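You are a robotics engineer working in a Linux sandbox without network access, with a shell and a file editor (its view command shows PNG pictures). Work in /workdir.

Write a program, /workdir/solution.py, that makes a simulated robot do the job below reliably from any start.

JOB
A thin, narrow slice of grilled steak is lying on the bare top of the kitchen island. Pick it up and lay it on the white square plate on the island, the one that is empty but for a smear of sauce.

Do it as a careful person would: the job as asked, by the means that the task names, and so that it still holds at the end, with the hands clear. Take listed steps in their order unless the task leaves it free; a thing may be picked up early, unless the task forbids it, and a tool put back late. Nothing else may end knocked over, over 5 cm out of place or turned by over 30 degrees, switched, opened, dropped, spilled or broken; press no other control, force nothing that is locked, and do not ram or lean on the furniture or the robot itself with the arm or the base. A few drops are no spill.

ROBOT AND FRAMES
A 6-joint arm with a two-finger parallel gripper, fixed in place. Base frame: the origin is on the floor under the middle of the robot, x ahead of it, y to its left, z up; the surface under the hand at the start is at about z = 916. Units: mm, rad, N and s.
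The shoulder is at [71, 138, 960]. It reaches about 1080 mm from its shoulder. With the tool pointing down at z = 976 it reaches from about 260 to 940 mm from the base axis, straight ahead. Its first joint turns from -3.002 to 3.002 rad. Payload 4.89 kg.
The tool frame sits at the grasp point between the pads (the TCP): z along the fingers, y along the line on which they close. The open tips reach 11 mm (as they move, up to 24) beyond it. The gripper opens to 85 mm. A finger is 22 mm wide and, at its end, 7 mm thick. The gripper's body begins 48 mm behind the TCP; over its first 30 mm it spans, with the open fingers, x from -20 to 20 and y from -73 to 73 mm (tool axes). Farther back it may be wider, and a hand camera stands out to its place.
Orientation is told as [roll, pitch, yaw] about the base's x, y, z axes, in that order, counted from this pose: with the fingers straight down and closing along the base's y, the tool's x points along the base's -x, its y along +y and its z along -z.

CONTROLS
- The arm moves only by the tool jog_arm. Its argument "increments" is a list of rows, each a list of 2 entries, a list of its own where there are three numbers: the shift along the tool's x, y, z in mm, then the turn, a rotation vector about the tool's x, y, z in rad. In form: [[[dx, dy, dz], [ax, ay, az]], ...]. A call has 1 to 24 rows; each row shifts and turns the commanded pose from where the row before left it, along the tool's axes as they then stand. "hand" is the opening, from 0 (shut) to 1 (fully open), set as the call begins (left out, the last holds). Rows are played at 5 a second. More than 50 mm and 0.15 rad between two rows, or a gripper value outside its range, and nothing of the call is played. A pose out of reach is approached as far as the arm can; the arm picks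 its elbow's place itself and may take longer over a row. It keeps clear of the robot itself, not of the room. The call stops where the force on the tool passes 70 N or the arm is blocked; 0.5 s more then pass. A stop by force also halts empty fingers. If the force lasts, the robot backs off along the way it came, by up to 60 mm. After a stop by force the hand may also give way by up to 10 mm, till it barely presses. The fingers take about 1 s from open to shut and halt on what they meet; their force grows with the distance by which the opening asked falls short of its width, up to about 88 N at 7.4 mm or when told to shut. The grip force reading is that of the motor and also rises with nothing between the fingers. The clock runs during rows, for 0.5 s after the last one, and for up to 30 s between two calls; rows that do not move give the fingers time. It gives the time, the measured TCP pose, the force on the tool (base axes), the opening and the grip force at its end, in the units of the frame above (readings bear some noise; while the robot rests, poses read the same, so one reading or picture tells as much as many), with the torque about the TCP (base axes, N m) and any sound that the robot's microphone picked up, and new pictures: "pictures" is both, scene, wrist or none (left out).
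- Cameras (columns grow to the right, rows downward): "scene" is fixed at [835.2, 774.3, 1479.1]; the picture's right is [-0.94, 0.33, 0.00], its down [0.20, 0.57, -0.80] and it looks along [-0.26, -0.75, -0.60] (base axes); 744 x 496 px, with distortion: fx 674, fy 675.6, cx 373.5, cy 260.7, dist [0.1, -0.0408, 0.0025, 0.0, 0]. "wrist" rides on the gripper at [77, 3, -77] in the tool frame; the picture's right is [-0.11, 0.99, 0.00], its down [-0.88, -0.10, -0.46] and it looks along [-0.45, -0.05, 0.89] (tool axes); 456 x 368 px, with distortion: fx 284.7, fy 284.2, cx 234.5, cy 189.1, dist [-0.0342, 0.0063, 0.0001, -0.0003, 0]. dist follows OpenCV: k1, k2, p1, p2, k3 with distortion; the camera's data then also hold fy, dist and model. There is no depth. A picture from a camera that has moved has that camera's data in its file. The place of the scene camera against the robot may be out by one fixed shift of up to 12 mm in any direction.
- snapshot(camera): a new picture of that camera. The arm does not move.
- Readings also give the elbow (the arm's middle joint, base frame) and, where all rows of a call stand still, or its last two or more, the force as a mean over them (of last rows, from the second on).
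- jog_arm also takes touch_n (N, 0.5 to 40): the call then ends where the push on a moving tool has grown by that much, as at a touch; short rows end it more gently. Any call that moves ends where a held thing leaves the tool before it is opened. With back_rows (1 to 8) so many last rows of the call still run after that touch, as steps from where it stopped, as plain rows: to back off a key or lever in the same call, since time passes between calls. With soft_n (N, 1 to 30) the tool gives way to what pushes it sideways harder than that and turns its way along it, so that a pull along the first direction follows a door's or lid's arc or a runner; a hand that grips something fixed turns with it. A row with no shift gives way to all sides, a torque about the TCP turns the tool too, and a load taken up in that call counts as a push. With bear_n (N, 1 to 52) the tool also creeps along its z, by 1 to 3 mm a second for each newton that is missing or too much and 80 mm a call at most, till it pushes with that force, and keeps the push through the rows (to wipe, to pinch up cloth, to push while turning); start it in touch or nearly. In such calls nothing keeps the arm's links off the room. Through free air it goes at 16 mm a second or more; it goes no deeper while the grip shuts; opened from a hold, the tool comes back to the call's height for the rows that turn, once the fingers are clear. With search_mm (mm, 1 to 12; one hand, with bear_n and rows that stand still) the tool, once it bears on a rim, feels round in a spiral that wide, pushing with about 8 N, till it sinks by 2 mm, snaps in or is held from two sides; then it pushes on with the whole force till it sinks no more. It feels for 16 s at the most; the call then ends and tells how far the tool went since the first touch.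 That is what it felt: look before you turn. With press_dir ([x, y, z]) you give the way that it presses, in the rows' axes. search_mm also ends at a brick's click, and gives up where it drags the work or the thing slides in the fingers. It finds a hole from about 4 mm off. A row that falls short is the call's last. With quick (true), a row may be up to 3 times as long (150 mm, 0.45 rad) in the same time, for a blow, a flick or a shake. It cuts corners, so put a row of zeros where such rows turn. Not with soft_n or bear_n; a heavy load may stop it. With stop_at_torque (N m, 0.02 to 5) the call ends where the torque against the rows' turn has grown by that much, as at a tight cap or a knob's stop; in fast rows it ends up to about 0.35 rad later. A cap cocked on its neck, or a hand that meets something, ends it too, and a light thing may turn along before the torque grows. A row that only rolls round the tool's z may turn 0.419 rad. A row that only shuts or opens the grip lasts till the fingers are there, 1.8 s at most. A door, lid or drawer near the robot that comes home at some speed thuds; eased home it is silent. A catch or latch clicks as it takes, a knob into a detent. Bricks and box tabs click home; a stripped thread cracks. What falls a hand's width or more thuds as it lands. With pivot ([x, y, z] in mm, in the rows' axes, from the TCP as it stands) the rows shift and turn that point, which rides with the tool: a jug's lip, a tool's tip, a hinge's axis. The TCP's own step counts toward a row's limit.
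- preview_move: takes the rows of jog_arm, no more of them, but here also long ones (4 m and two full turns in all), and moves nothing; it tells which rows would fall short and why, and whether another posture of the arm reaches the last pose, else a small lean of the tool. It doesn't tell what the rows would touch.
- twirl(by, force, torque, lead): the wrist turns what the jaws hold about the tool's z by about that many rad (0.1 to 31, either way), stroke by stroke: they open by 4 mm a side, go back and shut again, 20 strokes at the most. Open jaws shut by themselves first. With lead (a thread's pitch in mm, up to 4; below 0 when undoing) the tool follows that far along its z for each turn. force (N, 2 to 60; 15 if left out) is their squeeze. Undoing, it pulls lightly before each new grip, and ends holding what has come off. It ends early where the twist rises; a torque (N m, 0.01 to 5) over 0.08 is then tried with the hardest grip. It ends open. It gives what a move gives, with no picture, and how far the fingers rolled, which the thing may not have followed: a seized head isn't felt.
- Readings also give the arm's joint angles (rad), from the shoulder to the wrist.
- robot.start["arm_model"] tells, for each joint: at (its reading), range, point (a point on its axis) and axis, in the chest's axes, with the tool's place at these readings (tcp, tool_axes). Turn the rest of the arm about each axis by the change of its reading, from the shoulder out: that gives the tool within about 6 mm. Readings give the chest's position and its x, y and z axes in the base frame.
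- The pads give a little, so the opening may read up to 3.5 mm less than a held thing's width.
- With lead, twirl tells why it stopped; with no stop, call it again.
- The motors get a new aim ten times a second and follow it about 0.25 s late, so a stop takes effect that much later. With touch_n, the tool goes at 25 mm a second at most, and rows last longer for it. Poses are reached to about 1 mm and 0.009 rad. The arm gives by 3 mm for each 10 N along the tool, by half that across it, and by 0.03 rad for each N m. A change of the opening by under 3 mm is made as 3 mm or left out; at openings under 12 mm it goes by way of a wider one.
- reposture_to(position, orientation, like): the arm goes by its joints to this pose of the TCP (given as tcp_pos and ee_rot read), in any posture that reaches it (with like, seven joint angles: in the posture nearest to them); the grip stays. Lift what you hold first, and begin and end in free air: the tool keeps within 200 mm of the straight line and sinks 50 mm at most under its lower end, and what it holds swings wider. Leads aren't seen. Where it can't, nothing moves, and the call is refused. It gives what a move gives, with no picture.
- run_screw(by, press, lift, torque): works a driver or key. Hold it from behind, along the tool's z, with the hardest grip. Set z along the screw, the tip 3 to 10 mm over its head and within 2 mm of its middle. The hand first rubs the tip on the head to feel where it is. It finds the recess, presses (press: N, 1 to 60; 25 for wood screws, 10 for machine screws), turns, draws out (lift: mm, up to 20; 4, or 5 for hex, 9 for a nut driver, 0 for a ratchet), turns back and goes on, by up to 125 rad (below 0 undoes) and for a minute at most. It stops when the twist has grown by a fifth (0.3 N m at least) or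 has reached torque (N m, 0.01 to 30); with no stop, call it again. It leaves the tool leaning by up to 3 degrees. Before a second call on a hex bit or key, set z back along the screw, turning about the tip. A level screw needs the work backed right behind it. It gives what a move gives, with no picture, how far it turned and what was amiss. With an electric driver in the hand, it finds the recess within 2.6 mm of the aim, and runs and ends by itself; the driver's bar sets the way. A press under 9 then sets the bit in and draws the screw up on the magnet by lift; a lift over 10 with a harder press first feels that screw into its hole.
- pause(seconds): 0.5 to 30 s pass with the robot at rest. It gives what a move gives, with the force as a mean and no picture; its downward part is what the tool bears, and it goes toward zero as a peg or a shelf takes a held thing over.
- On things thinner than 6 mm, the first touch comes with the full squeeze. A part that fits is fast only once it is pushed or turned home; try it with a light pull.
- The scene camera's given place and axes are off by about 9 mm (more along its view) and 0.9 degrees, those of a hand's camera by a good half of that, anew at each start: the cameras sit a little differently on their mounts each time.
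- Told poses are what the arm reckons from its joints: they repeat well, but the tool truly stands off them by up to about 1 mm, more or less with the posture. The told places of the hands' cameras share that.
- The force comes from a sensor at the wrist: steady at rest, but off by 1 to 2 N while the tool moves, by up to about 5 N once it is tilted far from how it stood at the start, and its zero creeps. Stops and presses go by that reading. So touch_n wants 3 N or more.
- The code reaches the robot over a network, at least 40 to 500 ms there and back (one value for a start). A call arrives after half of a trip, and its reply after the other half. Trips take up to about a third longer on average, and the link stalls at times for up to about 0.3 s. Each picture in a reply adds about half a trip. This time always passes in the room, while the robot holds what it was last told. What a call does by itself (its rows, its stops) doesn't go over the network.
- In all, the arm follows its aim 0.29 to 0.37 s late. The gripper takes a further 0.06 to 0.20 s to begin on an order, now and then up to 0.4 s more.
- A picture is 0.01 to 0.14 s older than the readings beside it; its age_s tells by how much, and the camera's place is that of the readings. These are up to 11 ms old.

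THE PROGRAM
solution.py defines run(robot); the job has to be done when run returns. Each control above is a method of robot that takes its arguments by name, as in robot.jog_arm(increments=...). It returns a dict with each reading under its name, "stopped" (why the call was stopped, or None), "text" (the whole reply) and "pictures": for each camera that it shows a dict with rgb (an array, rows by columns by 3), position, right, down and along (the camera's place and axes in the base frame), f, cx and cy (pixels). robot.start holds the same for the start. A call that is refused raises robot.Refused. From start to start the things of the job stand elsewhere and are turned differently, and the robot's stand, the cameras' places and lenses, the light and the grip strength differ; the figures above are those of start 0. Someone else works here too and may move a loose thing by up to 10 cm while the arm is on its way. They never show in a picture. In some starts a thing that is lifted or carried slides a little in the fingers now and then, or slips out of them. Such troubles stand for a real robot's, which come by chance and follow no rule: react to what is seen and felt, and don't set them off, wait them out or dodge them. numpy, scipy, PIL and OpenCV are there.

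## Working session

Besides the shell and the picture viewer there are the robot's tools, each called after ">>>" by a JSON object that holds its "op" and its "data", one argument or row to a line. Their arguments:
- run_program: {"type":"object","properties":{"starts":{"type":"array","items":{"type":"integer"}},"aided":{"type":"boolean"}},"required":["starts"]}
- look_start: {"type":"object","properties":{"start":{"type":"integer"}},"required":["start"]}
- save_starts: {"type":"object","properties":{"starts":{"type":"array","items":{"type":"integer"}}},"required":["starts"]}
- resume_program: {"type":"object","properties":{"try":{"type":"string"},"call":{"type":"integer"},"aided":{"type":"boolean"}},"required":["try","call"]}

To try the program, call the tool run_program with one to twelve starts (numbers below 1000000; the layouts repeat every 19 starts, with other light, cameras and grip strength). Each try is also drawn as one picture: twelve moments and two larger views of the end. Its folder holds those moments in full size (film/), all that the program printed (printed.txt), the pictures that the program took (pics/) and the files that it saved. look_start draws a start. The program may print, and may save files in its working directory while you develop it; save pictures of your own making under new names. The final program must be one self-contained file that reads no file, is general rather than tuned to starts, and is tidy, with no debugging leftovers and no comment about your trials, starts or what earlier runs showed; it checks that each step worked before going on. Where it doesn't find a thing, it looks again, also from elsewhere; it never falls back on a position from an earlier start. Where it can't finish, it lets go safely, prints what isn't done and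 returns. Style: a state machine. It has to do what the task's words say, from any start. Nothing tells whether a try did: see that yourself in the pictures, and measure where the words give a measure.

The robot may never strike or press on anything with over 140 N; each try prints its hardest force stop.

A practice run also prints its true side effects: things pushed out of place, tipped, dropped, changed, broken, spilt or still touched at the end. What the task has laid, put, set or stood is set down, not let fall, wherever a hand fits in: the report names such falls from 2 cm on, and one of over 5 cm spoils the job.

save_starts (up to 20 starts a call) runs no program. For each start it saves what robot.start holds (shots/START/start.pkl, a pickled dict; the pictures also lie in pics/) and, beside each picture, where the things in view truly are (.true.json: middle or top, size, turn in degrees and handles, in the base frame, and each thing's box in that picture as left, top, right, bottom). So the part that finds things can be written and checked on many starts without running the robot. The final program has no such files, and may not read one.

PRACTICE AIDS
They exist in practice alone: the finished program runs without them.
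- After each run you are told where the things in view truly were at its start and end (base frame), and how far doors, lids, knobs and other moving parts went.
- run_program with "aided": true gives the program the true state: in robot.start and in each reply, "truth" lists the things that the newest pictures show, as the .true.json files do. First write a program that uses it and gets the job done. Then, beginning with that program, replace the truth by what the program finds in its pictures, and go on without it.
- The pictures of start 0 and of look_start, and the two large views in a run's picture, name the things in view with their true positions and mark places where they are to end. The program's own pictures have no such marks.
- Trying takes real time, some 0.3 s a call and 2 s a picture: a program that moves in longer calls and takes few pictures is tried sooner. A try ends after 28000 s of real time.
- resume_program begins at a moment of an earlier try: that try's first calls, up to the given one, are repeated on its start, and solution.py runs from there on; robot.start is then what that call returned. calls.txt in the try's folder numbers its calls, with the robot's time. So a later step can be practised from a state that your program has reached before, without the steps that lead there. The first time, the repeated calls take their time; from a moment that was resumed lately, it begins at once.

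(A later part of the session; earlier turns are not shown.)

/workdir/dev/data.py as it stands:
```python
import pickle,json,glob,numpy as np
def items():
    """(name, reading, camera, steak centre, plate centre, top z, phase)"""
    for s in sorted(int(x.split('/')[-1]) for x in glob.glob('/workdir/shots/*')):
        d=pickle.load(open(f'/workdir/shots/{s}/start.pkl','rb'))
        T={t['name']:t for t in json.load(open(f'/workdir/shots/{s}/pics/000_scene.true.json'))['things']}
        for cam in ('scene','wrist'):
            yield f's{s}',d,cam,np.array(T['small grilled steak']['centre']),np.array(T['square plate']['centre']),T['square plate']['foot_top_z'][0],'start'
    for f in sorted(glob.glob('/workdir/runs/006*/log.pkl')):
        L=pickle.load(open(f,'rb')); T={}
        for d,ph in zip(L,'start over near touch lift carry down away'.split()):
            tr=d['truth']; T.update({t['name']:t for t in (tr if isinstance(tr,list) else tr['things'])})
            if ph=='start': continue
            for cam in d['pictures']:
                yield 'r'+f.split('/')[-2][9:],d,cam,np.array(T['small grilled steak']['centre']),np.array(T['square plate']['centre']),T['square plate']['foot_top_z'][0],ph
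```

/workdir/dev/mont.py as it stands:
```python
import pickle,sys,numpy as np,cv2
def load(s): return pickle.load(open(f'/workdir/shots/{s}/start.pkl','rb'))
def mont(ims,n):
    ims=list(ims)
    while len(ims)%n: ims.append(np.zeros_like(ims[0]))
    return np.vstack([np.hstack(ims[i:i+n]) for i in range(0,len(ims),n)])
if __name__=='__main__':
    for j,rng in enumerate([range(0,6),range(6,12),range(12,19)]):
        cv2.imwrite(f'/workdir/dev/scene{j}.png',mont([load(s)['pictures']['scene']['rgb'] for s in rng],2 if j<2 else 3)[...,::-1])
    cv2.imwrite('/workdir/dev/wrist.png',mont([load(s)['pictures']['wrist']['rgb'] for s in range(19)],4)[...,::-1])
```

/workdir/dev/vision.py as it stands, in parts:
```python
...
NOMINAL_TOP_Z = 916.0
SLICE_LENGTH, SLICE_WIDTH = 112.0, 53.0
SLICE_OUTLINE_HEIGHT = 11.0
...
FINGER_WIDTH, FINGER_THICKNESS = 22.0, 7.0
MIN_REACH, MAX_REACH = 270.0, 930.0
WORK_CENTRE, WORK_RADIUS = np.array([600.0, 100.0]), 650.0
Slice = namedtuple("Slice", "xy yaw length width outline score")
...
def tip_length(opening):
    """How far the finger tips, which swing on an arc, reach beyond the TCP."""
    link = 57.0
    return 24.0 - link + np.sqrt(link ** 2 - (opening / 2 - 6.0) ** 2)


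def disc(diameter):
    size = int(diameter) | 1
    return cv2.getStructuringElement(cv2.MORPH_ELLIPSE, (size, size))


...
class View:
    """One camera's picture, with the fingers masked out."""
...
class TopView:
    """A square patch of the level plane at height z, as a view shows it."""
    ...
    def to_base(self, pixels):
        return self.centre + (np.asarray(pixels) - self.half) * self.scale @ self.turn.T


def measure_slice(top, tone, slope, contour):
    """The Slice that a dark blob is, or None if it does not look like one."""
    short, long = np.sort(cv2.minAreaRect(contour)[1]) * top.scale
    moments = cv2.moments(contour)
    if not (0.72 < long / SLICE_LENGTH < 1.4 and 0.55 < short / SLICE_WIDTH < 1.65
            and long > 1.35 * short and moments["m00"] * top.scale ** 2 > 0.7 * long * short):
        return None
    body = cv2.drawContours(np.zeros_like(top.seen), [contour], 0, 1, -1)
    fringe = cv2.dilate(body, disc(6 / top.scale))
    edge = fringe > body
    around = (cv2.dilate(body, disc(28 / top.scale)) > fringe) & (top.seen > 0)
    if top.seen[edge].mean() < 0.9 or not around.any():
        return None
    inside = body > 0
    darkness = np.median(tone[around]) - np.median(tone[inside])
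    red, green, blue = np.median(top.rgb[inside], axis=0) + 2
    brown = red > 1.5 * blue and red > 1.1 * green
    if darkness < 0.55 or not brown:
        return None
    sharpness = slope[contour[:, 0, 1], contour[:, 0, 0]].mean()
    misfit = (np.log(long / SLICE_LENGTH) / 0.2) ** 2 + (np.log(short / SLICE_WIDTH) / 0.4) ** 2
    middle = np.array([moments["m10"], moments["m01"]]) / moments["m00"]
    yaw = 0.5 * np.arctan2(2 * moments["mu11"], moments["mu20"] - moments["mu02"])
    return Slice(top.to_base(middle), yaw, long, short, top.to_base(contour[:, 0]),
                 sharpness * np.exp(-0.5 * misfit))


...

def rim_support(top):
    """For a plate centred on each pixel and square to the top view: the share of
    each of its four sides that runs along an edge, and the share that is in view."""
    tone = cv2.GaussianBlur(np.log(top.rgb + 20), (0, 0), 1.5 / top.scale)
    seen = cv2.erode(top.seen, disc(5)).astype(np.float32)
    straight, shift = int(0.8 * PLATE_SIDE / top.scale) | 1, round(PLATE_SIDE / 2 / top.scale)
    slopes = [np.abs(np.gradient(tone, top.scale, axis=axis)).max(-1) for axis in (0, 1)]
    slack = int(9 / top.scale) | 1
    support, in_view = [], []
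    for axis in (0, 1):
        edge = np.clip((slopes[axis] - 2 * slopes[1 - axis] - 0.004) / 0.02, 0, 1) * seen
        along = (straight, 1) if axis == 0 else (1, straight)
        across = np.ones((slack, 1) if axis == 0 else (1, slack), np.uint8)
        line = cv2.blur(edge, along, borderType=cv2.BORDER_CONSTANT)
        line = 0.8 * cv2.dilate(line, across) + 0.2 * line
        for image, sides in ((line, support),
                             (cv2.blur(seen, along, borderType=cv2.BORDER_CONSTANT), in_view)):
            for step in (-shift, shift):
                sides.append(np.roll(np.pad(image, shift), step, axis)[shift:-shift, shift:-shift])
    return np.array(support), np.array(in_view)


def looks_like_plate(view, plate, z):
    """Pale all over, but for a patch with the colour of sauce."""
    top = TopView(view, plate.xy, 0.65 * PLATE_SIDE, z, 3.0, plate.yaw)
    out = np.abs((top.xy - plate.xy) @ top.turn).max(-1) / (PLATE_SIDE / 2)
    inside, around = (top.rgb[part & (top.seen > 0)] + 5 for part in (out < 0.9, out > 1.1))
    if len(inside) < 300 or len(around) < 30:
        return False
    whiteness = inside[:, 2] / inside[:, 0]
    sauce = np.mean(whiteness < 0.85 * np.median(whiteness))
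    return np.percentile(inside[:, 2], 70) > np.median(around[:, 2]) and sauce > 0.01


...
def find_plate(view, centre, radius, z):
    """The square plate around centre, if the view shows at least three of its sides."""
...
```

View /workdir/dev/m.png

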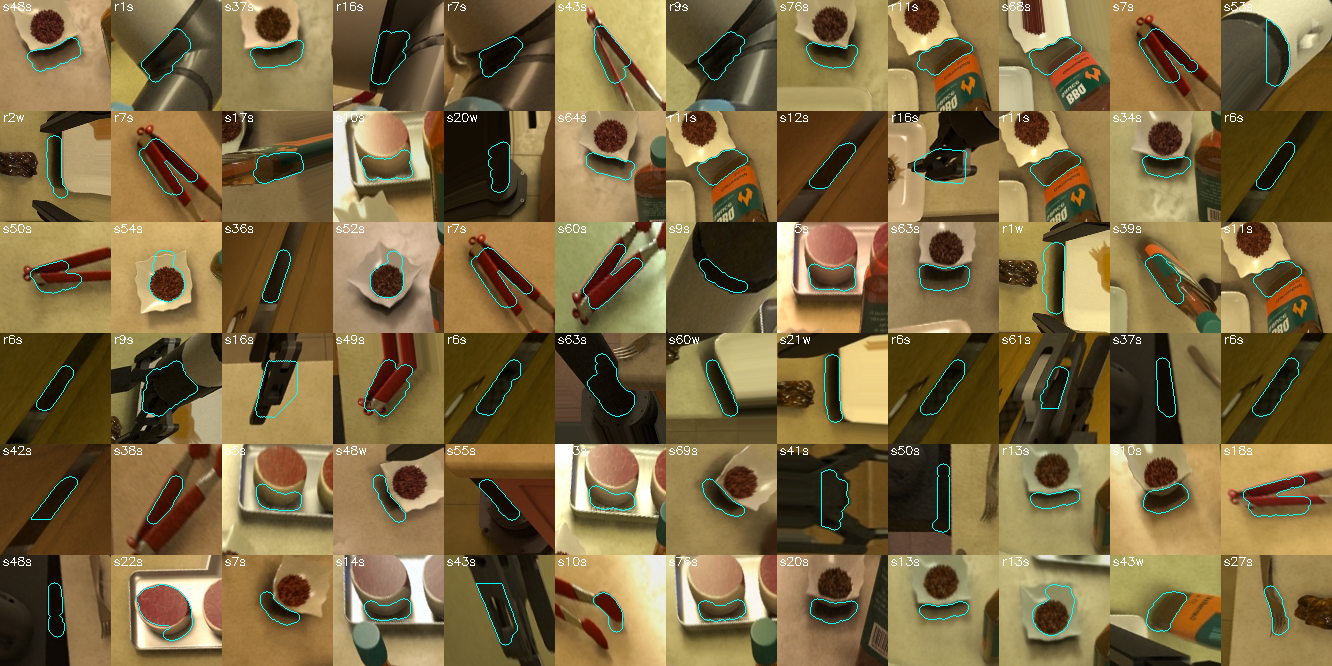

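View /workdir/dev/m2.png

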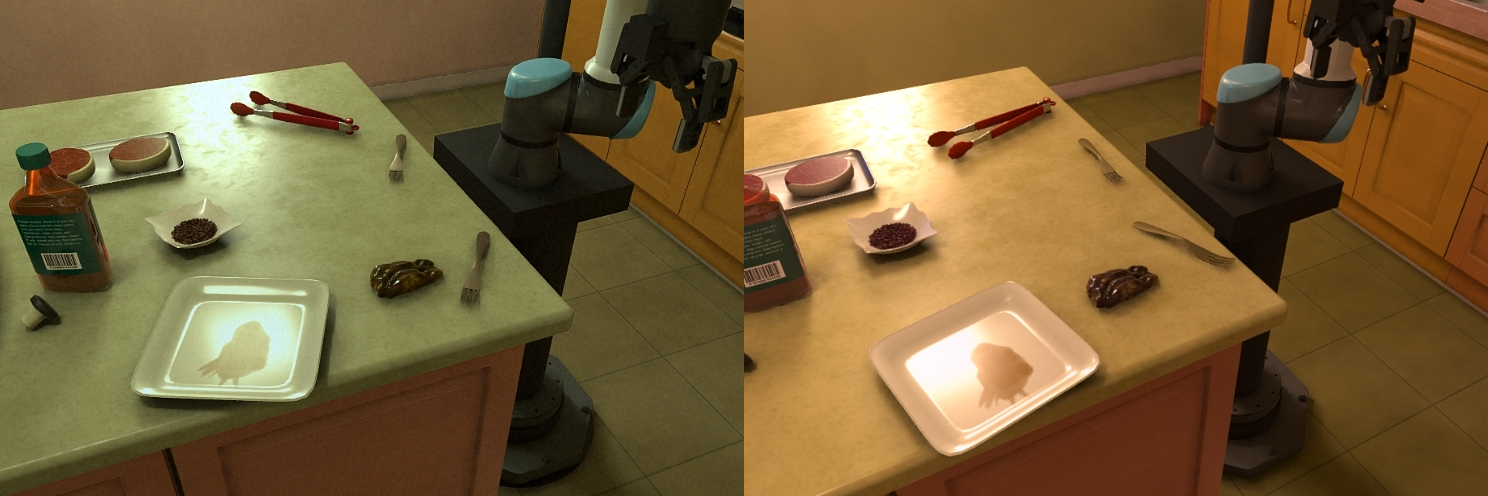

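```bash
cd /workdir; python - <<'E'
s=open('dev/vision.py').read()
i=s.index('def measure_slice'); j=s.index('def rim_support')
s=s[:i]+'''def looks_grilled(top, inside, around):
    """Darker and browner than its surroundings, but not red, and mottled unlike a shadow."""
    own, ground = (np.median(top.rgb[part], axis=0) + 2 for part in (inside, around))
    darkness = np.log(ground[:2].sum() / own[:2].sum())
    redness = (own[0] / own[1]) / (ground[0] / ground[1])
    tone = np.log(top.rgb[..., 0] + top.rgb[..., 1] + 12)
    core = cv2.erode(inside.astype(np.uint8), disc(14 / top.scale)) > 0
    mottle = np.abs(tone - cv2.GaussianBlur(tone, (0, 0), 4 / top.scale))[core].mean()
    return darkness > 0.5 and 1.06 < redness < 1.9 and mottle > 0.07


def measure_slice(top, slope, contour):
    """The Slice that a dark blob is, or None if it does not look like one."""
    short, long = np.sort(cv2.minAreaRect(contour)[1]) * top.scale
    moments = cv2.moments(contour)
    if not (0.75 < long / SLICE_LENGTH < 1.35 and 0.7 < short / SLICE_WIDTH < 1.6
            and long > 1.25 * short and moments["m00"] * top.scale ** 2 > 0.7 * long * short):
        return None
    body = cv2.drawContours(np.zeros_like(top.seen), [contour], 0, 1, -1)
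    fringe = cv2.dilate(body, disc(6 / top.scale))
    around = (cv2.dilate(body, disc(36 / top.scale)) > fringe) & (top.seen > 0)
    if top.seen[fringe > body].mean() < 0.9 or not looks_grilled(top, body > 0, around):
        return None
    sharpness = np.sqrt(slope[contour[:, 0, 1], contour[:, 0, 0]]).mean() ** 2
    misfit = (np.log(long / SLICE_LENGTH) / 0.2) ** 2 + (np.log(short / SLICE_WIDTH) / 0.4) ** 2
    middle = np.array([moments["m10"], moments["m01"]]) / moments["m00"]
    yaw = 0.5 * np.arctan2(2 * moments["mu11"], moments["mu20"] - moments["mu02"])
    return Slice(top.to_base(middle), yaw, long, short, top.to_base(contour[:, 0]),
                 sharpness * np.exp(-0.5 * misfit))


def dark_blobs(top, tone):
    """Outlines of the stout dark patches, at one threshold after another."""
    for level in np.arange(tone.min() + 0.2, tone.max() - 0.2, 0.08):
        dark = ((tone < level) & (top.seen > 0)).astype(np.uint8)
        dark = cv2.morphologyEx(dark, cv2.MORPH_CLOSE, disc(5 / top.scale))
        for spot in cv2.findContours(dark, cv2.RETR_LIST, cv2.CHAIN_APPROX_SIMPLE)[0]:
            if cv2.contourArea(spot) * top.scale ** 2 < 0.25 * SLICE_LENGTH * SLICE_WIDTH:
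                cv2.drawContours(dark, [spot], 0, 1, -1)  # fills glints on the glaze
        dark = cv2.morphologyEx(dark, cv2.MORPH_OPEN, disc(28 / top.scale))  # drops cutlery
        yield from cv2.findContours(dark, cv2.RETR_LIST, cv2.CHAIN_APPROX_NONE)[0]


def find_slices(view, centre, radius, z):
    """Dark brown oblongs of the slice's size around centre, the likeliest first."""
    top = TopView(view, centre, radius, z, 1.25 if radius < 200 else 2.0)
    found = []
    # Red and green tell meat from sauce; green and blue tell it from shadow and steel.
    for channels in ([0, 1], [1, 2]):
        tone = cv2.medianBlur(np.log(top.rgb[..., channels].sum(-1) + 12), 3)
        slope = np.hypot(*np.gradient(cv2.GaussianBlur(tone, (0, 0), 1.0), top.scale))
        found += [measure_slice(top, slope, contour) for contour in dark_blobs(top, tone)]
    best = []
    for one in sorted(filter(None, found), key=lambda s: -s.score):
        if (MIN_REACH < np.linalg.norm(one.xy) < MAX_REACH
                and all(np.linalg.norm(one.xy - other.xy) > 40 for other in best)):
            best.append(one)
    return best


'''+s[j:]
s=s.replace('''    whiteness = inside[:, 2] / inside[:, 0]
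    sauce = np.mean(whiteness < 0.85 * np.median(whiteness))
    return np.percentile(inside[:, 2], 70) > np.median(around[:, 2]) and sauce > 0.01
''','''    whiteness = inside[:, 2] / inside[:, 0]
    sauce = np.mean(whiteness < 0.9 * np.percentile(whiteness, 80))
    return np.percentile(inside[:, 2], 70) > np.median(around[:, 2]) and sauce > 0.01
''').replace('112.0, 53.0','110.0, 53.0')
open('dev/vision.py','w').write(s)
E
cat > dev/ev3.py <<'E'
import sys,time
sys.path.insert(0,'/workdir/dev')
from vision import *
from data import items
from mont import mont
np.set_printoptions(precision=2,suppress=True,linewidth=200)
ims=[];nf=0
for n,d,cam,c,p,zt,ph in items():
    v=View(d,cam)
    if ph=='start':
        S=find_slices(v,WORK_CENTRE,WORK_RADIUS,927); ok=[np.linalg.norm(x.xy-c[:2])<60 for x in S]
        if (cam=='scene' and not any(ok)) or not all(ok): print(n,cam,ph,' | '.join('e%.0f %.0fx%.0f s%.3f'%(np.linalg.norm(x.xy-c[:2]),x.length,x.width,x.score) for x in S))
    elif cam=='wrist' and ph in('over','near','away'):
        S=find_slices(v,c[:2],170,c[2]+2)
        print(n,ph,' | '.join('e%s %.0fx%.0f y%.2f s%.3f'%(np.round(x.xy-c[:2]),x.length,x.width,x.yaw-d['ee_rot'][2],x.score) for x in S))
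        top=TopView(v,c[:2],90,c[2]+2,.75); im=top.rgb.astype(np.uint8).copy(); im[top.seen==0]//=3
        for x in S: cv2.polylines(im,[np.round((x.outline-c[:2])/.75+top.half).astype(np.int32)],True,(0,255,255))
        ims.append(im)
cv2.imwrite('dev/m.png',mont(ims,6)[...,::-1])
for n,d,cam,c,p,zt,ph in items():
    if ph in('over','lift','carry','away'):
        P=find_plate(View(d,cam),p[:2]+10,130,zt+25)
        print(n,ph,cam,P and '%s %.2f %s'%(np.round(P.xy-p[:2]),P.score,P.sides))
E
python dev/ev3.py
```

```text
s0 scene start e3 100x72 s0.059 | e309 84x44 s0.025
s5 scene start e19 100x64 s0.084 | e234 84x55 s0.017
s9 scene start e16 108x58 s0.117 | e504 120x74 s0.100
s10 scene start e20 98x72 s0.066 | e366 93x51 s0.044
s13 scene start e11 100x57 s0.085 | e444 103x73 s0.049
s15 scene start e6 112x64 s0.109 | e423 110x55 s0.081
s16 scene start e23 102x54 s0.120 | e520 122x47 s0.050
s20 scene start e28 102x68 s0.074 | e363 92x47 s0.033
s22 scene start e14 103x52 s0.084 | e481 99x62 s0.066
s26 scene start e11 106x51 s0.091 | e361 135x59 s0.025
s30 scene start e10 100x54 s0.106 | e517 116x59 s0.086
s34 scene start e13 103x63 s0.081 | e522 84x63 s0.019
s39 wrist start e422 126x66 s0.049 | e31 88x47 s0.033
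s41 scene start e24 99x52 s0.111 | e495 85x58 s0.034
s43 scene start e15 99x64 s0.078 | e590 110x56 s0.075 | e958 103x46 s0.047
s49 scene start e5 92x54 s0.076 | e301 122x72 s0.038
s50 scene start e18 99x54 s0.092 | e462 121x68 s0.074
s52 scene start e17 96x58 s0.083 | e489 92x46 s0.069 | e344 88x66 s0.048
s54 scene start e12 102x56 s0.117 | e535 96x56 s0.074 | e346 101x71 s0.042
s55 scene start e41 98x72 s0.064 | e339 84x37 s0.017
s60 scene start e37 100x74 s0.081 | e305 106x58 s0.049
s61 scene start e10 103x71 s0.076 | e550 90x38 s0.034
s63 scene start e13 102x70 s0.071 | e316 89x40 s0.032 | e259 88x61 s0.032
s64 scene start e538 103x51 s0.116 | e28 98x60 s0.080 | e390 96x68 s0.058
s70 scene start e17 105x59 s0.104 | e580 105x57 s0.053
s72 scene start e10 100x54 s0.125 | e361 104x53 s0.077
s75 scene start e27 104x56 s0.101 | e330 123x77 s0.023
s76 scene start e7 104x66 s0.076 | e577 94x42 s0.034
s78 scene start e10 102x76 s0.079 | e393 85x67 s0.051
r1 over e[-4. -1.] 102x51 y0.10 s0.168
r1 near e[-5. -0.] 104x52 y-0.04 s0.178
r1 away e[-3. -2.] 102x53 y-0.00 s0.253
r11 over e[3. 2.] 118x52 y-0.01 s0.151
r11 near e[11.  1.] 130x55 y-0.05 s0.126
r11 away e[-2.  1.] 107x55 y0.02 s0.240
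r13 over e[ 3. -2.] 99x50 y0.17 s0.167
r13 near e[-2.  0.] 102x50 y-0.05 s0.189
r13 away e[ 1. -2.] 102x51 y0.01 s0.208
r16 over e[-6. -3.] 101x51 y0.03 s0.170
r16 near e[-7. -3.] 101x51 y-0.05 s0.179
r16 away e[-4. -4.] 102x52 y-0.01 s0.230
r2 over e[-2. -4.] 102x51 y0.08 s0.180
r2 near e[-3. -1.] 107x54 y-0.05 s0.207
r2 away e[-1. -4.] 104x54 y0.00 s0.241
r6 over e[ 3. -8.] 101x50 y0.15 s0.139
r6 near e[ 6. -7.] 110x53 y-0.02 s0.172
r6 away e[ 6. -7.] 104x55 y-0.02 s0.190
r7 over e[-11.  -2.] 101x53 y0.08 s0.188
r7 near e[-8. -4.] 107x55 y-0.05 s0.219
r7 away e[-9. -5.] 110x55 y0.00 s0.254
r9 over e[2. 2.] 100x51 y-0.01 s0.170
r9 near e[1. 0.] 102x50 y-0.03 s0.166
r9 away e[ 3. -0.] 102x54 y-0.00 s0.254
r1 over scene [4. 5.] 0.84 [1.   0.49 1.   1.  ]
r1 over wrist [-5. -3.] 0.96 [0.98 0.95 0.98 0.96]
r1 lift scene [6. 5.] 0.62 [0.98 0.22 1.   0.57]
r1 lift wrist [-171.  -14.] 0.15 [0.28 0.   0.   0.41]
r1 carry scene [4. 5.] 0.79 [1.   0.93 0.39 1.  ]
r1 carry wrist [-10.  10.] 0.22 [0.02 0.61 0.32 0.  ]
r1 away scene [2. 3.] 0.95 [1.  1.  0.8 1. ]
r1 away wrist [-4. -1.] 0.95 [0.89 0.97 1.   0.98]
r11 over scene [-5. 23.] 0.99 [1.   1.   0.98 1.  ]
r11 over wrist [4. 2.] 0.97 [1.   0.88 1.   1.  ]
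r11 lift scene [-6. 23.] 0.99 [1.   0.99 0.98 1.  ]
r11 lift wrist None
r11 carry scene [-5. 23.] 0.83 [0.81 1.   0.61 1.  ]
r11 carry wrist [12.  4.] 0.27 [0.47 0.27 0.36 0.03]
r11 away scene [-6. 23.] 0.99 [1.   1.   0.98 1.  ]
r11 away wrist [3. 0.] 1.00 [1. 1. 1. 1.]
r13 over scene [  4. -12.] 0.98 [1.   0.93 1.   1.  ]
r13 over wrist [-2. -0.] 0.90 [0.75 0.99 0.97 0.97]
r13 lift scene [  4. -12.] 0.99 [1.   0.96 1.   1.  ]
r13 lift wrist [-216.   -1.] 0.20 [0.62 0.   0.2  0.  ]
r13 carry scene [  4. -11.] 0.76 [1.   0.61 1.   0.63]
r13 carry wrist [ -6. -15.] 0.27 [0.78 0.   0.32 0.  ]
r13 away scene [  4. -12.] 0.98 [1.   0.95 1.   1.  ]
r13 away wrist [ 1. -3.] 0.88 [0.96 0.76 0.98 0.9 ]
r16 over scene [-27.   3.] 0.78 [0.98 0.46 0.97 0.9 ]
r16 over wrist [-9. -6.] 0.95 [0.97 0.93 0.99 0.96]
r16 lift scene [-24.   3.] 0.73 [0.96 0.5  0.99 0.68]
r16 lift wrist None
r16 carry scene [-22.   4.] 0.58 [0.96 0.32 0.41 0.96]
r16 carry wrist [-13.   5.] 0.30 [0.37 0.6  0.29 0.  ]
r16 away scene [-27.   4.] 0.82 [0.93 0.85 0.67 0.93]
r16 away wrist [-4. -4.] 0.90 [0.9  0.91 0.96 0.91]
r2 over scene [  5. -11.] 0.98 [1.   0.98 0.98 0.97]
r2 over wrist [ 0. -5.] 0.83 [1.   0.34 0.99 0.98]
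r2 lift scene [  5. -11.] 0.98 [0.99 0.99 0.99 0.97]
r2 lift wrist None
r2 carry scene [  5. -11.] 0.87 [0.58 0.98 0.99 0.96]
r2 carry wrist [2. 1.] 0.30 [0.11 0.26 0.13 0.77]
r2 away scene [  5. -11.] 0.98 [0.99 0.98 0.99 0.97]
r2 away wrist [ 2. -2.] 0.98 [0.97 0.99 0.99 0.99]
r6 over scene [-25.  31.] 0.88 [0.96 0.89 0.81 0.97]
r6 over wrist [ 7. -7.] 1.00 [1. 1. 1. 1.]
r6 lift scene [-25.  31.] 0.88 [0.95 0.9  0.81 0.97]
r6 lift wrist [-207.   86.] 0.14 [0.   0.09 0.   0.57]
r6 carry scene [-24.  31.] 0.79 [0.82 1.   0.47 0.99]
r6 carry wrist [12. -2.] 0.30 [0.69 0.   0.28 0.24]
r6 away scene [-26.  31.] 0.88 [0.95 0.88 0.8  0.98]
r6 away wrist [ 7. -7.] 1.00 [1. 1. 1. 1.]
r7 over scene [-17.  12.] 0.92 [1.   1.   0.72 0.99]
r7 over wrist [-10.  -5.] 0.99 [1.   0.98 0.99 1.  ]
r7 lift scene [-16.  11.] 0.50 [1.   0.29 0.78 0.34]
r7 lift wrist [-227.  -23.] 0.18 [0.43 0.   0.33 0.  ]
r7 carry scene [-16.  12.] 0.81 [1.   0.98 0.29 1.  ]
r7 carry wrist [-10.  -5.] 0.26 [0.62 0.08 0.34 0.  ]
r7 away scene [-17.  12.] 0.99 [1.   0.99 0.99 0.99]
r7 away wrist [-9. -3.] 0.99 [1.   0.98 1.   1.  ]
r9 over scene [ 12. -12.] 0.94 [1.   1.   0.75 1.  ]
r9 over wrist [3. 2.] 0.96 [0.92 0.98 0.97 0.99]
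r9 lift scene [ 12. -12.] 0.49 [1.   0.18 1.   0.13]
r9 lift wrist [-197.   37.] 0.20 [0.   0.22 0.61 0.  ]
r9 carry scene [ 11. -13.] 0.74 [1.   0.7  0.46 1.  ]
r9 carry wrist [-6. -9.] 0.29 [0.86 0.   0.32 0.  ]
r9 away scene [ 13. -14.] 1.00 [1. 1. 1. 1.]
r9 away wrist [2. 1.] 0.96 [0.96 0.98 1.   0.94]
```

View /workdir/dev/m.png

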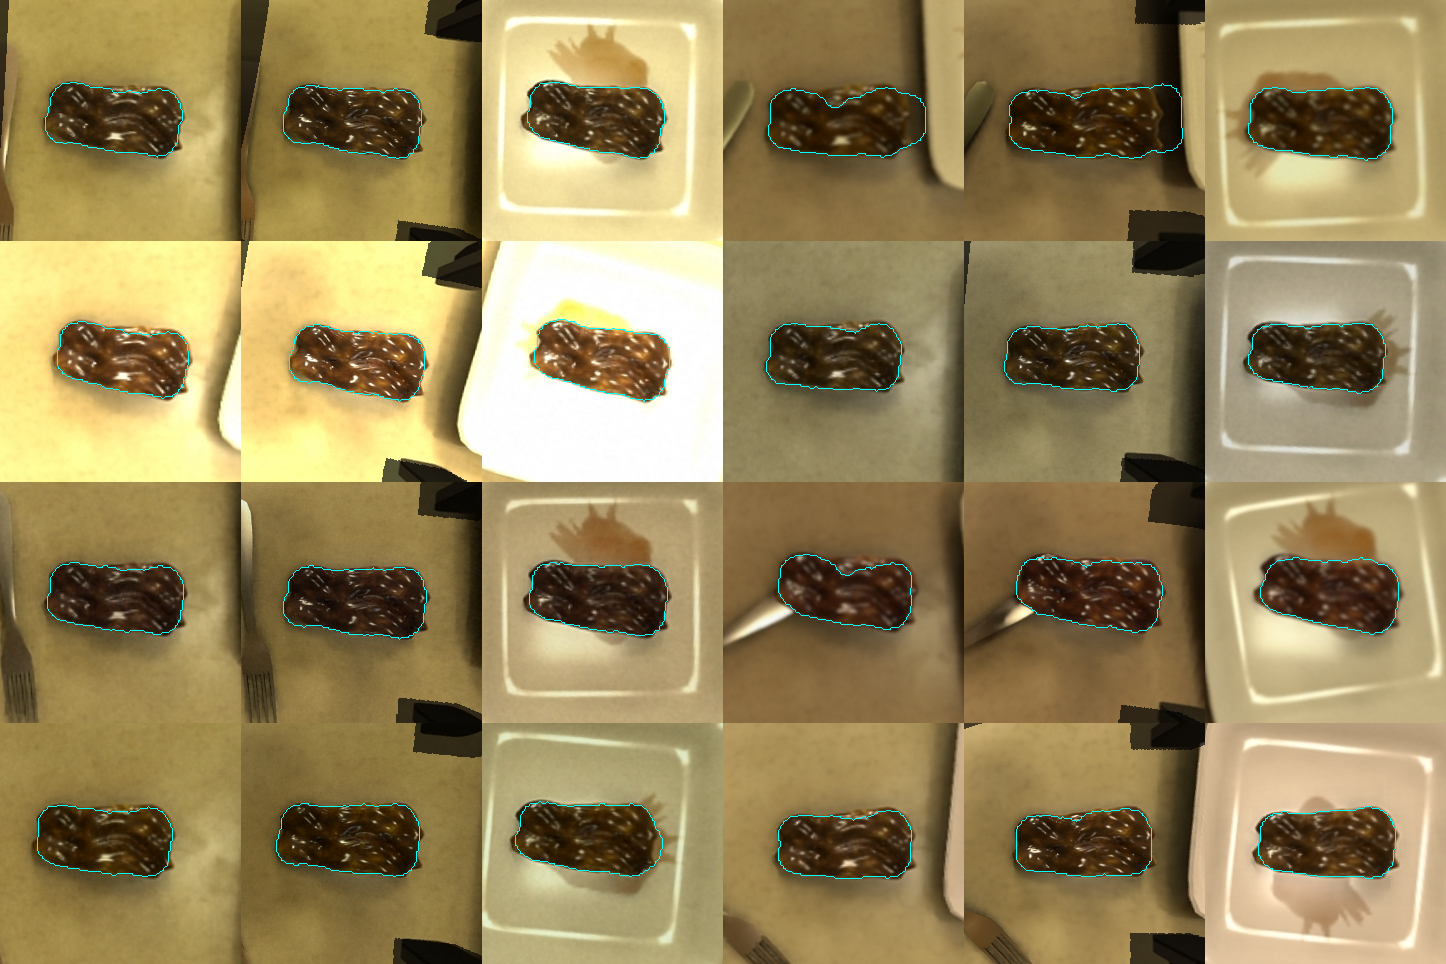

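```bash
cd /workdir; cat >> dev/vision.py <<'E'


def hand_view(view, depth, scale):
    """Top view around the tool's axis, so far below the TCP, with its log brightness.
    Its columns run away from the camera, its rows along the line of closing."""
    yaw = np.arctan2(-view.tool[1, 0], -view.tool[0, 0])
    middle = view.tcp + depth * view.tool[:, 2]
    top = TopView(view, middle[:2], 95, middle[2], scale, yaw)
    return top, np.log(top.rgb.sum(-1) + 20)


def camera_error(view, opening):
    """How far from their known place the wrist picture shows the finger tips."""
    scale, box = 0.5, 6.0
    top, tone = hand_view(view, tip_length(opening), scale)
    tone = cv2.blur(tone, (round(box / scale) - 1,) * 2)
    shifts = np.arange(-26, 27)

    def tone_at(x, y):
        return tone[np.ix_(top.half + round(y / scale) + shifts, top.half + round(x / scale) + shifts)]

    # Each tip is a dark corner with the brighter top before it and beside it.
    x, y, step = -FINGER_WIDTH / 2, opening / 2, box / 2
    corner = sum(np.minimum(tone_at(x - step, side * (y + step)), tone_at(x + step, side * (y - step)))
                 - tone_at(x + step, side * (y + step)) for side in (-1, 1)) / 2
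    row, column = np.unravel_index(corner.argmax(), corner.shape)
    return top.turn @ shifts[[column, row]] * scale, corner.max()


def slice_end_in_hand(view, depth):
    """Where the slice's end lies on the camera's side of the fingers, as (along, across)
    from the TCP, or None if there is no such end."""
    top, tone = hand_view(view, depth, 1.0)
    tone = cv2.medianBlur(tone, 5)[:, :top.half - round(FINGER_WIDTH / 2) - 2]
    margin, stub = 12, 18
    pattern = np.ones((round(SLICE_WIDTH) + 2 * margin, margin + stub), np.float32)
    pattern[margin:-margin, margin:] = 0
    match = cv2.matchTemplate(tone, cv2.GaussianBlur(pattern, (0, 0), 2), cv2.TM_CCOEFF_NORMED)
    row, column = np.unravel_index(match.argmax(), match.shape)
    patch = tone[row:row + pattern.shape[0], column:column + pattern.shape[1]]
    contrast = np.median(patch[pattern > 0]) - np.median(patch[pattern == 0])
    return np.array([column + margin, row + len(pattern) // 2]) - top.half, match.max(), contrast
E
cat > dev/ev4.py <<'E'
import sys,time
sys.path.insert(0,'/workdir/dev')
from vision import *
from data import items
from mont import mont
np.set_printoptions(precision=2,suppress=True,linewidth=200)
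ims=[]
for n,d,cam,c,p,zt,ph in items():
    if cam!='wrist' or ph=='start': continue
    v=View(d,cam)
    if ph in('over','near','away'):
        S=find_slices(v,c[:2],170,c[2]+2); e,q=camera_error(v,d['opening'])
        print(n,ph,'err',np.round(S[0].xy-c[:2]),'cal',np.round(e,1),round(q,2))
    if ph in('near','touch','lift','carry','down'):
        e,m,k=slice_end_in_hand(v,tip_length(d['opening'])-11); print('      ',ph,e,'%.2f %.2f'%(m,k))
    if ph=='near':
        top,t=hand_view(v,tip_length(d['opening']),.5); im=np.clip(top.rgb*1.5,0,255).astype(np.uint8).copy()
        e=top.turn.T@camera_error(v,d['opening'])[0]
        for s in(-1,1): cv2.circle(im,tuple(np.round(top.half+(e+[-11,s*d['opening']/2])*2).astype(int)),3,(0,255,255))
        ims.append(im[60:320,130:290])
cv2.imwrite('dev/m.png',mont(ims,8)[...,::-1])
E
python dev/ev4.py
```

```text
r1 over err [-4. -1.] cal [3.  1.5] 0.66
r1 near err [-5. -0.] cal [3.8 2. ] 0.65
       near [-68   0] 0.50 0.11
       touch [-57   7] 0.87 0.84
       lift [-59   5] 0.78 0.81
       carry [-58  -4] 0.80 1.08
       down [-59   5] 0.86 1.04
r1 away err [-3. -2.] cal [2.2 2.3] 0.43
r11 over err [3. 2.] cal [9.5 5.5] 0.42
r11 near err [11.  1.] cal [8.3 6.2] 0.5
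       near [-68   7] 0.55 0.15
       touch [-57   5] 0.89 0.82
       lift [-57   4] 0.80 0.79
       carry [-61   5] 0.84 0.90
       down [-58   4] 0.86 1.14
r11 away err [-2.  1.] cal [8.4 5.2] 0.48
r13 over err [ 3. -2.] cal [3.  5.5] 0.45
r13 near err [-2.  0.] cal [10.  11.6] 0.28
       near [-83   1] 0.72 0.08
       touch [-53   7] 0.86 0.86
       lift [-54   5] 0.75 0.83
       carry [-56   0] 0.78 0.81
       down [-55  -1] 0.86 1.01
r13 away err [ 1. -2.] cal [2.6 5.1] 0.43
r16 over err [-6. -3.] cal [ 0.5 -2. ] 0.45
r16 near err [-7. -3.] cal [ 1.1 -1.9] 0.54
       near [-68   1] 0.57 0.09
       touch [-60   4] 0.86 0.87
       lift [-60   2] 0.78 0.83
       carry [-60   3] 0.80 1.03
       down [-60   3] 0.85 0.99
r16 away err [-4. -4.] cal [-0.4 -2. ] 0.53
r2 over err [-2. -4.] cal [ 4. -1.] 1.02
r2 near err [-3. -1.] cal [ 4.  -0.1] 1.13
       near [-83  18] 0.59 0.29
       touch [-57   5] 0.88 0.92
       lift [-58   3] 0.79 0.88
       carry [-57  -5] 0.82 1.09
       down [-57   3] 0.86 1.08
r2 away err [-1. -4.] cal [ 3.6 -0.6] 0.94
r6 over err [ 3. -8.] cal [12.5 -8. ] 0.56
r6 near err [ 6. -7.] cal [13.5 -6.1] 0.73
       near [-83   4] 0.50 0.15
       touch [-55  -1] 0.74 0.71
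       lift [-65   1] 0.63 0.33
       carry [-53 -13] 0.81 0.90
       down [-53  -5] 0.88 1.01
r6 away err [ 6. -7.] cal [13.1 -6.8] 0.55
r7 over err [-11.  -2.] cal [-0.5 -5. ] 0.93
r7 near err [-8. -4.] cal [-0.5 -5.1] 1.14
       near [-69   1] 0.61 0.14
       touch [-62   2] 0.86 0.88
       lift [-61  -1] 0.83 0.92
       carry [-60  -1] 0.82 1.14
       down [-61  -1] 0.87 1.06
r7 away err [-9. -5.] cal [ 9.7 14. ] 0.44
r9 over err [2. 2.] cal [5.  1.5] 0.61
r9 near err [1. 0.] cal [8.5 0. ] 0.62
       near [-67  -5] 0.52 0.09
       touch [-55   6] 0.87 0.83
       lift [-55   4] 0.76 0.76
       carry [-55   6] 0.90 1.00
       down [-55   5] 0.87 1.07
r9 away err [ 3. -0.] cal [6. 0.] 0.55
```

View /workdir/dev/m.png

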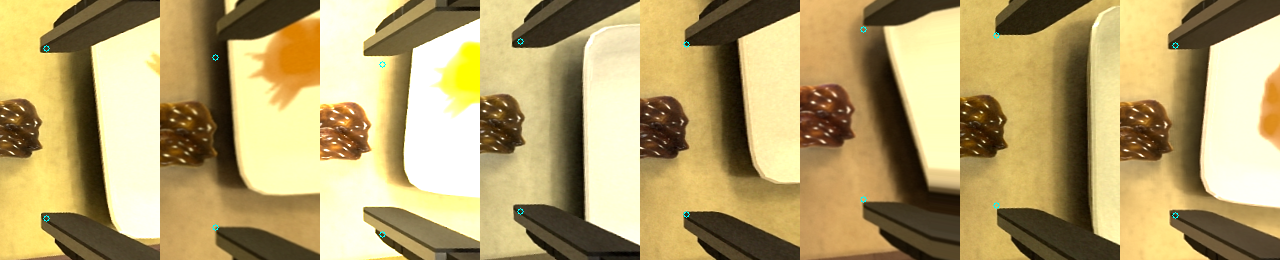

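```bash
cd /workdir; cat > dev/ev5.py <<'E'
import sys,time
sys.path.insert(0,'/workdir/dev')
from vision import *
from data import items
from mont import mont
ims=[]
for n,d,cam,c,p,zt,ph in items():
    if cam=='wrist' and ph=='near' and n in('r11','r6','r7'):
        top=TopView(View(d,cam),c[:2],110,c[2]+2,1.25)
        L=np.log(cv2.GaussianBlur(top.rgb,(0,0),1)+6)
        t=np.log(top.rgb[...,:2].sum(-1)+12)
        mot=cv2.GaussianBlur(np.abs(t-cv2.medianBlur((t*40).astype(np.uint8),9)/40).clip(0,.3).astype(np.float32),(0,0),2)
        for x in (t,L[...,1]-L[...,0],3*L[...,1]-2*L[...,0],2*L[...,1]+L[...,2]-2*L[...,0],L[...,2]-L[...,0],-mot):
            lo,hi=np.percentile(x,[1,99]); ims.append(np.clip((x-lo)/(hi-lo)*255,0,255).astype(np.uint8))
cv2.imwrite('dev/m.png',mont(ims,6))
E
python dev/ev5.py
```

```text
(no output)
```

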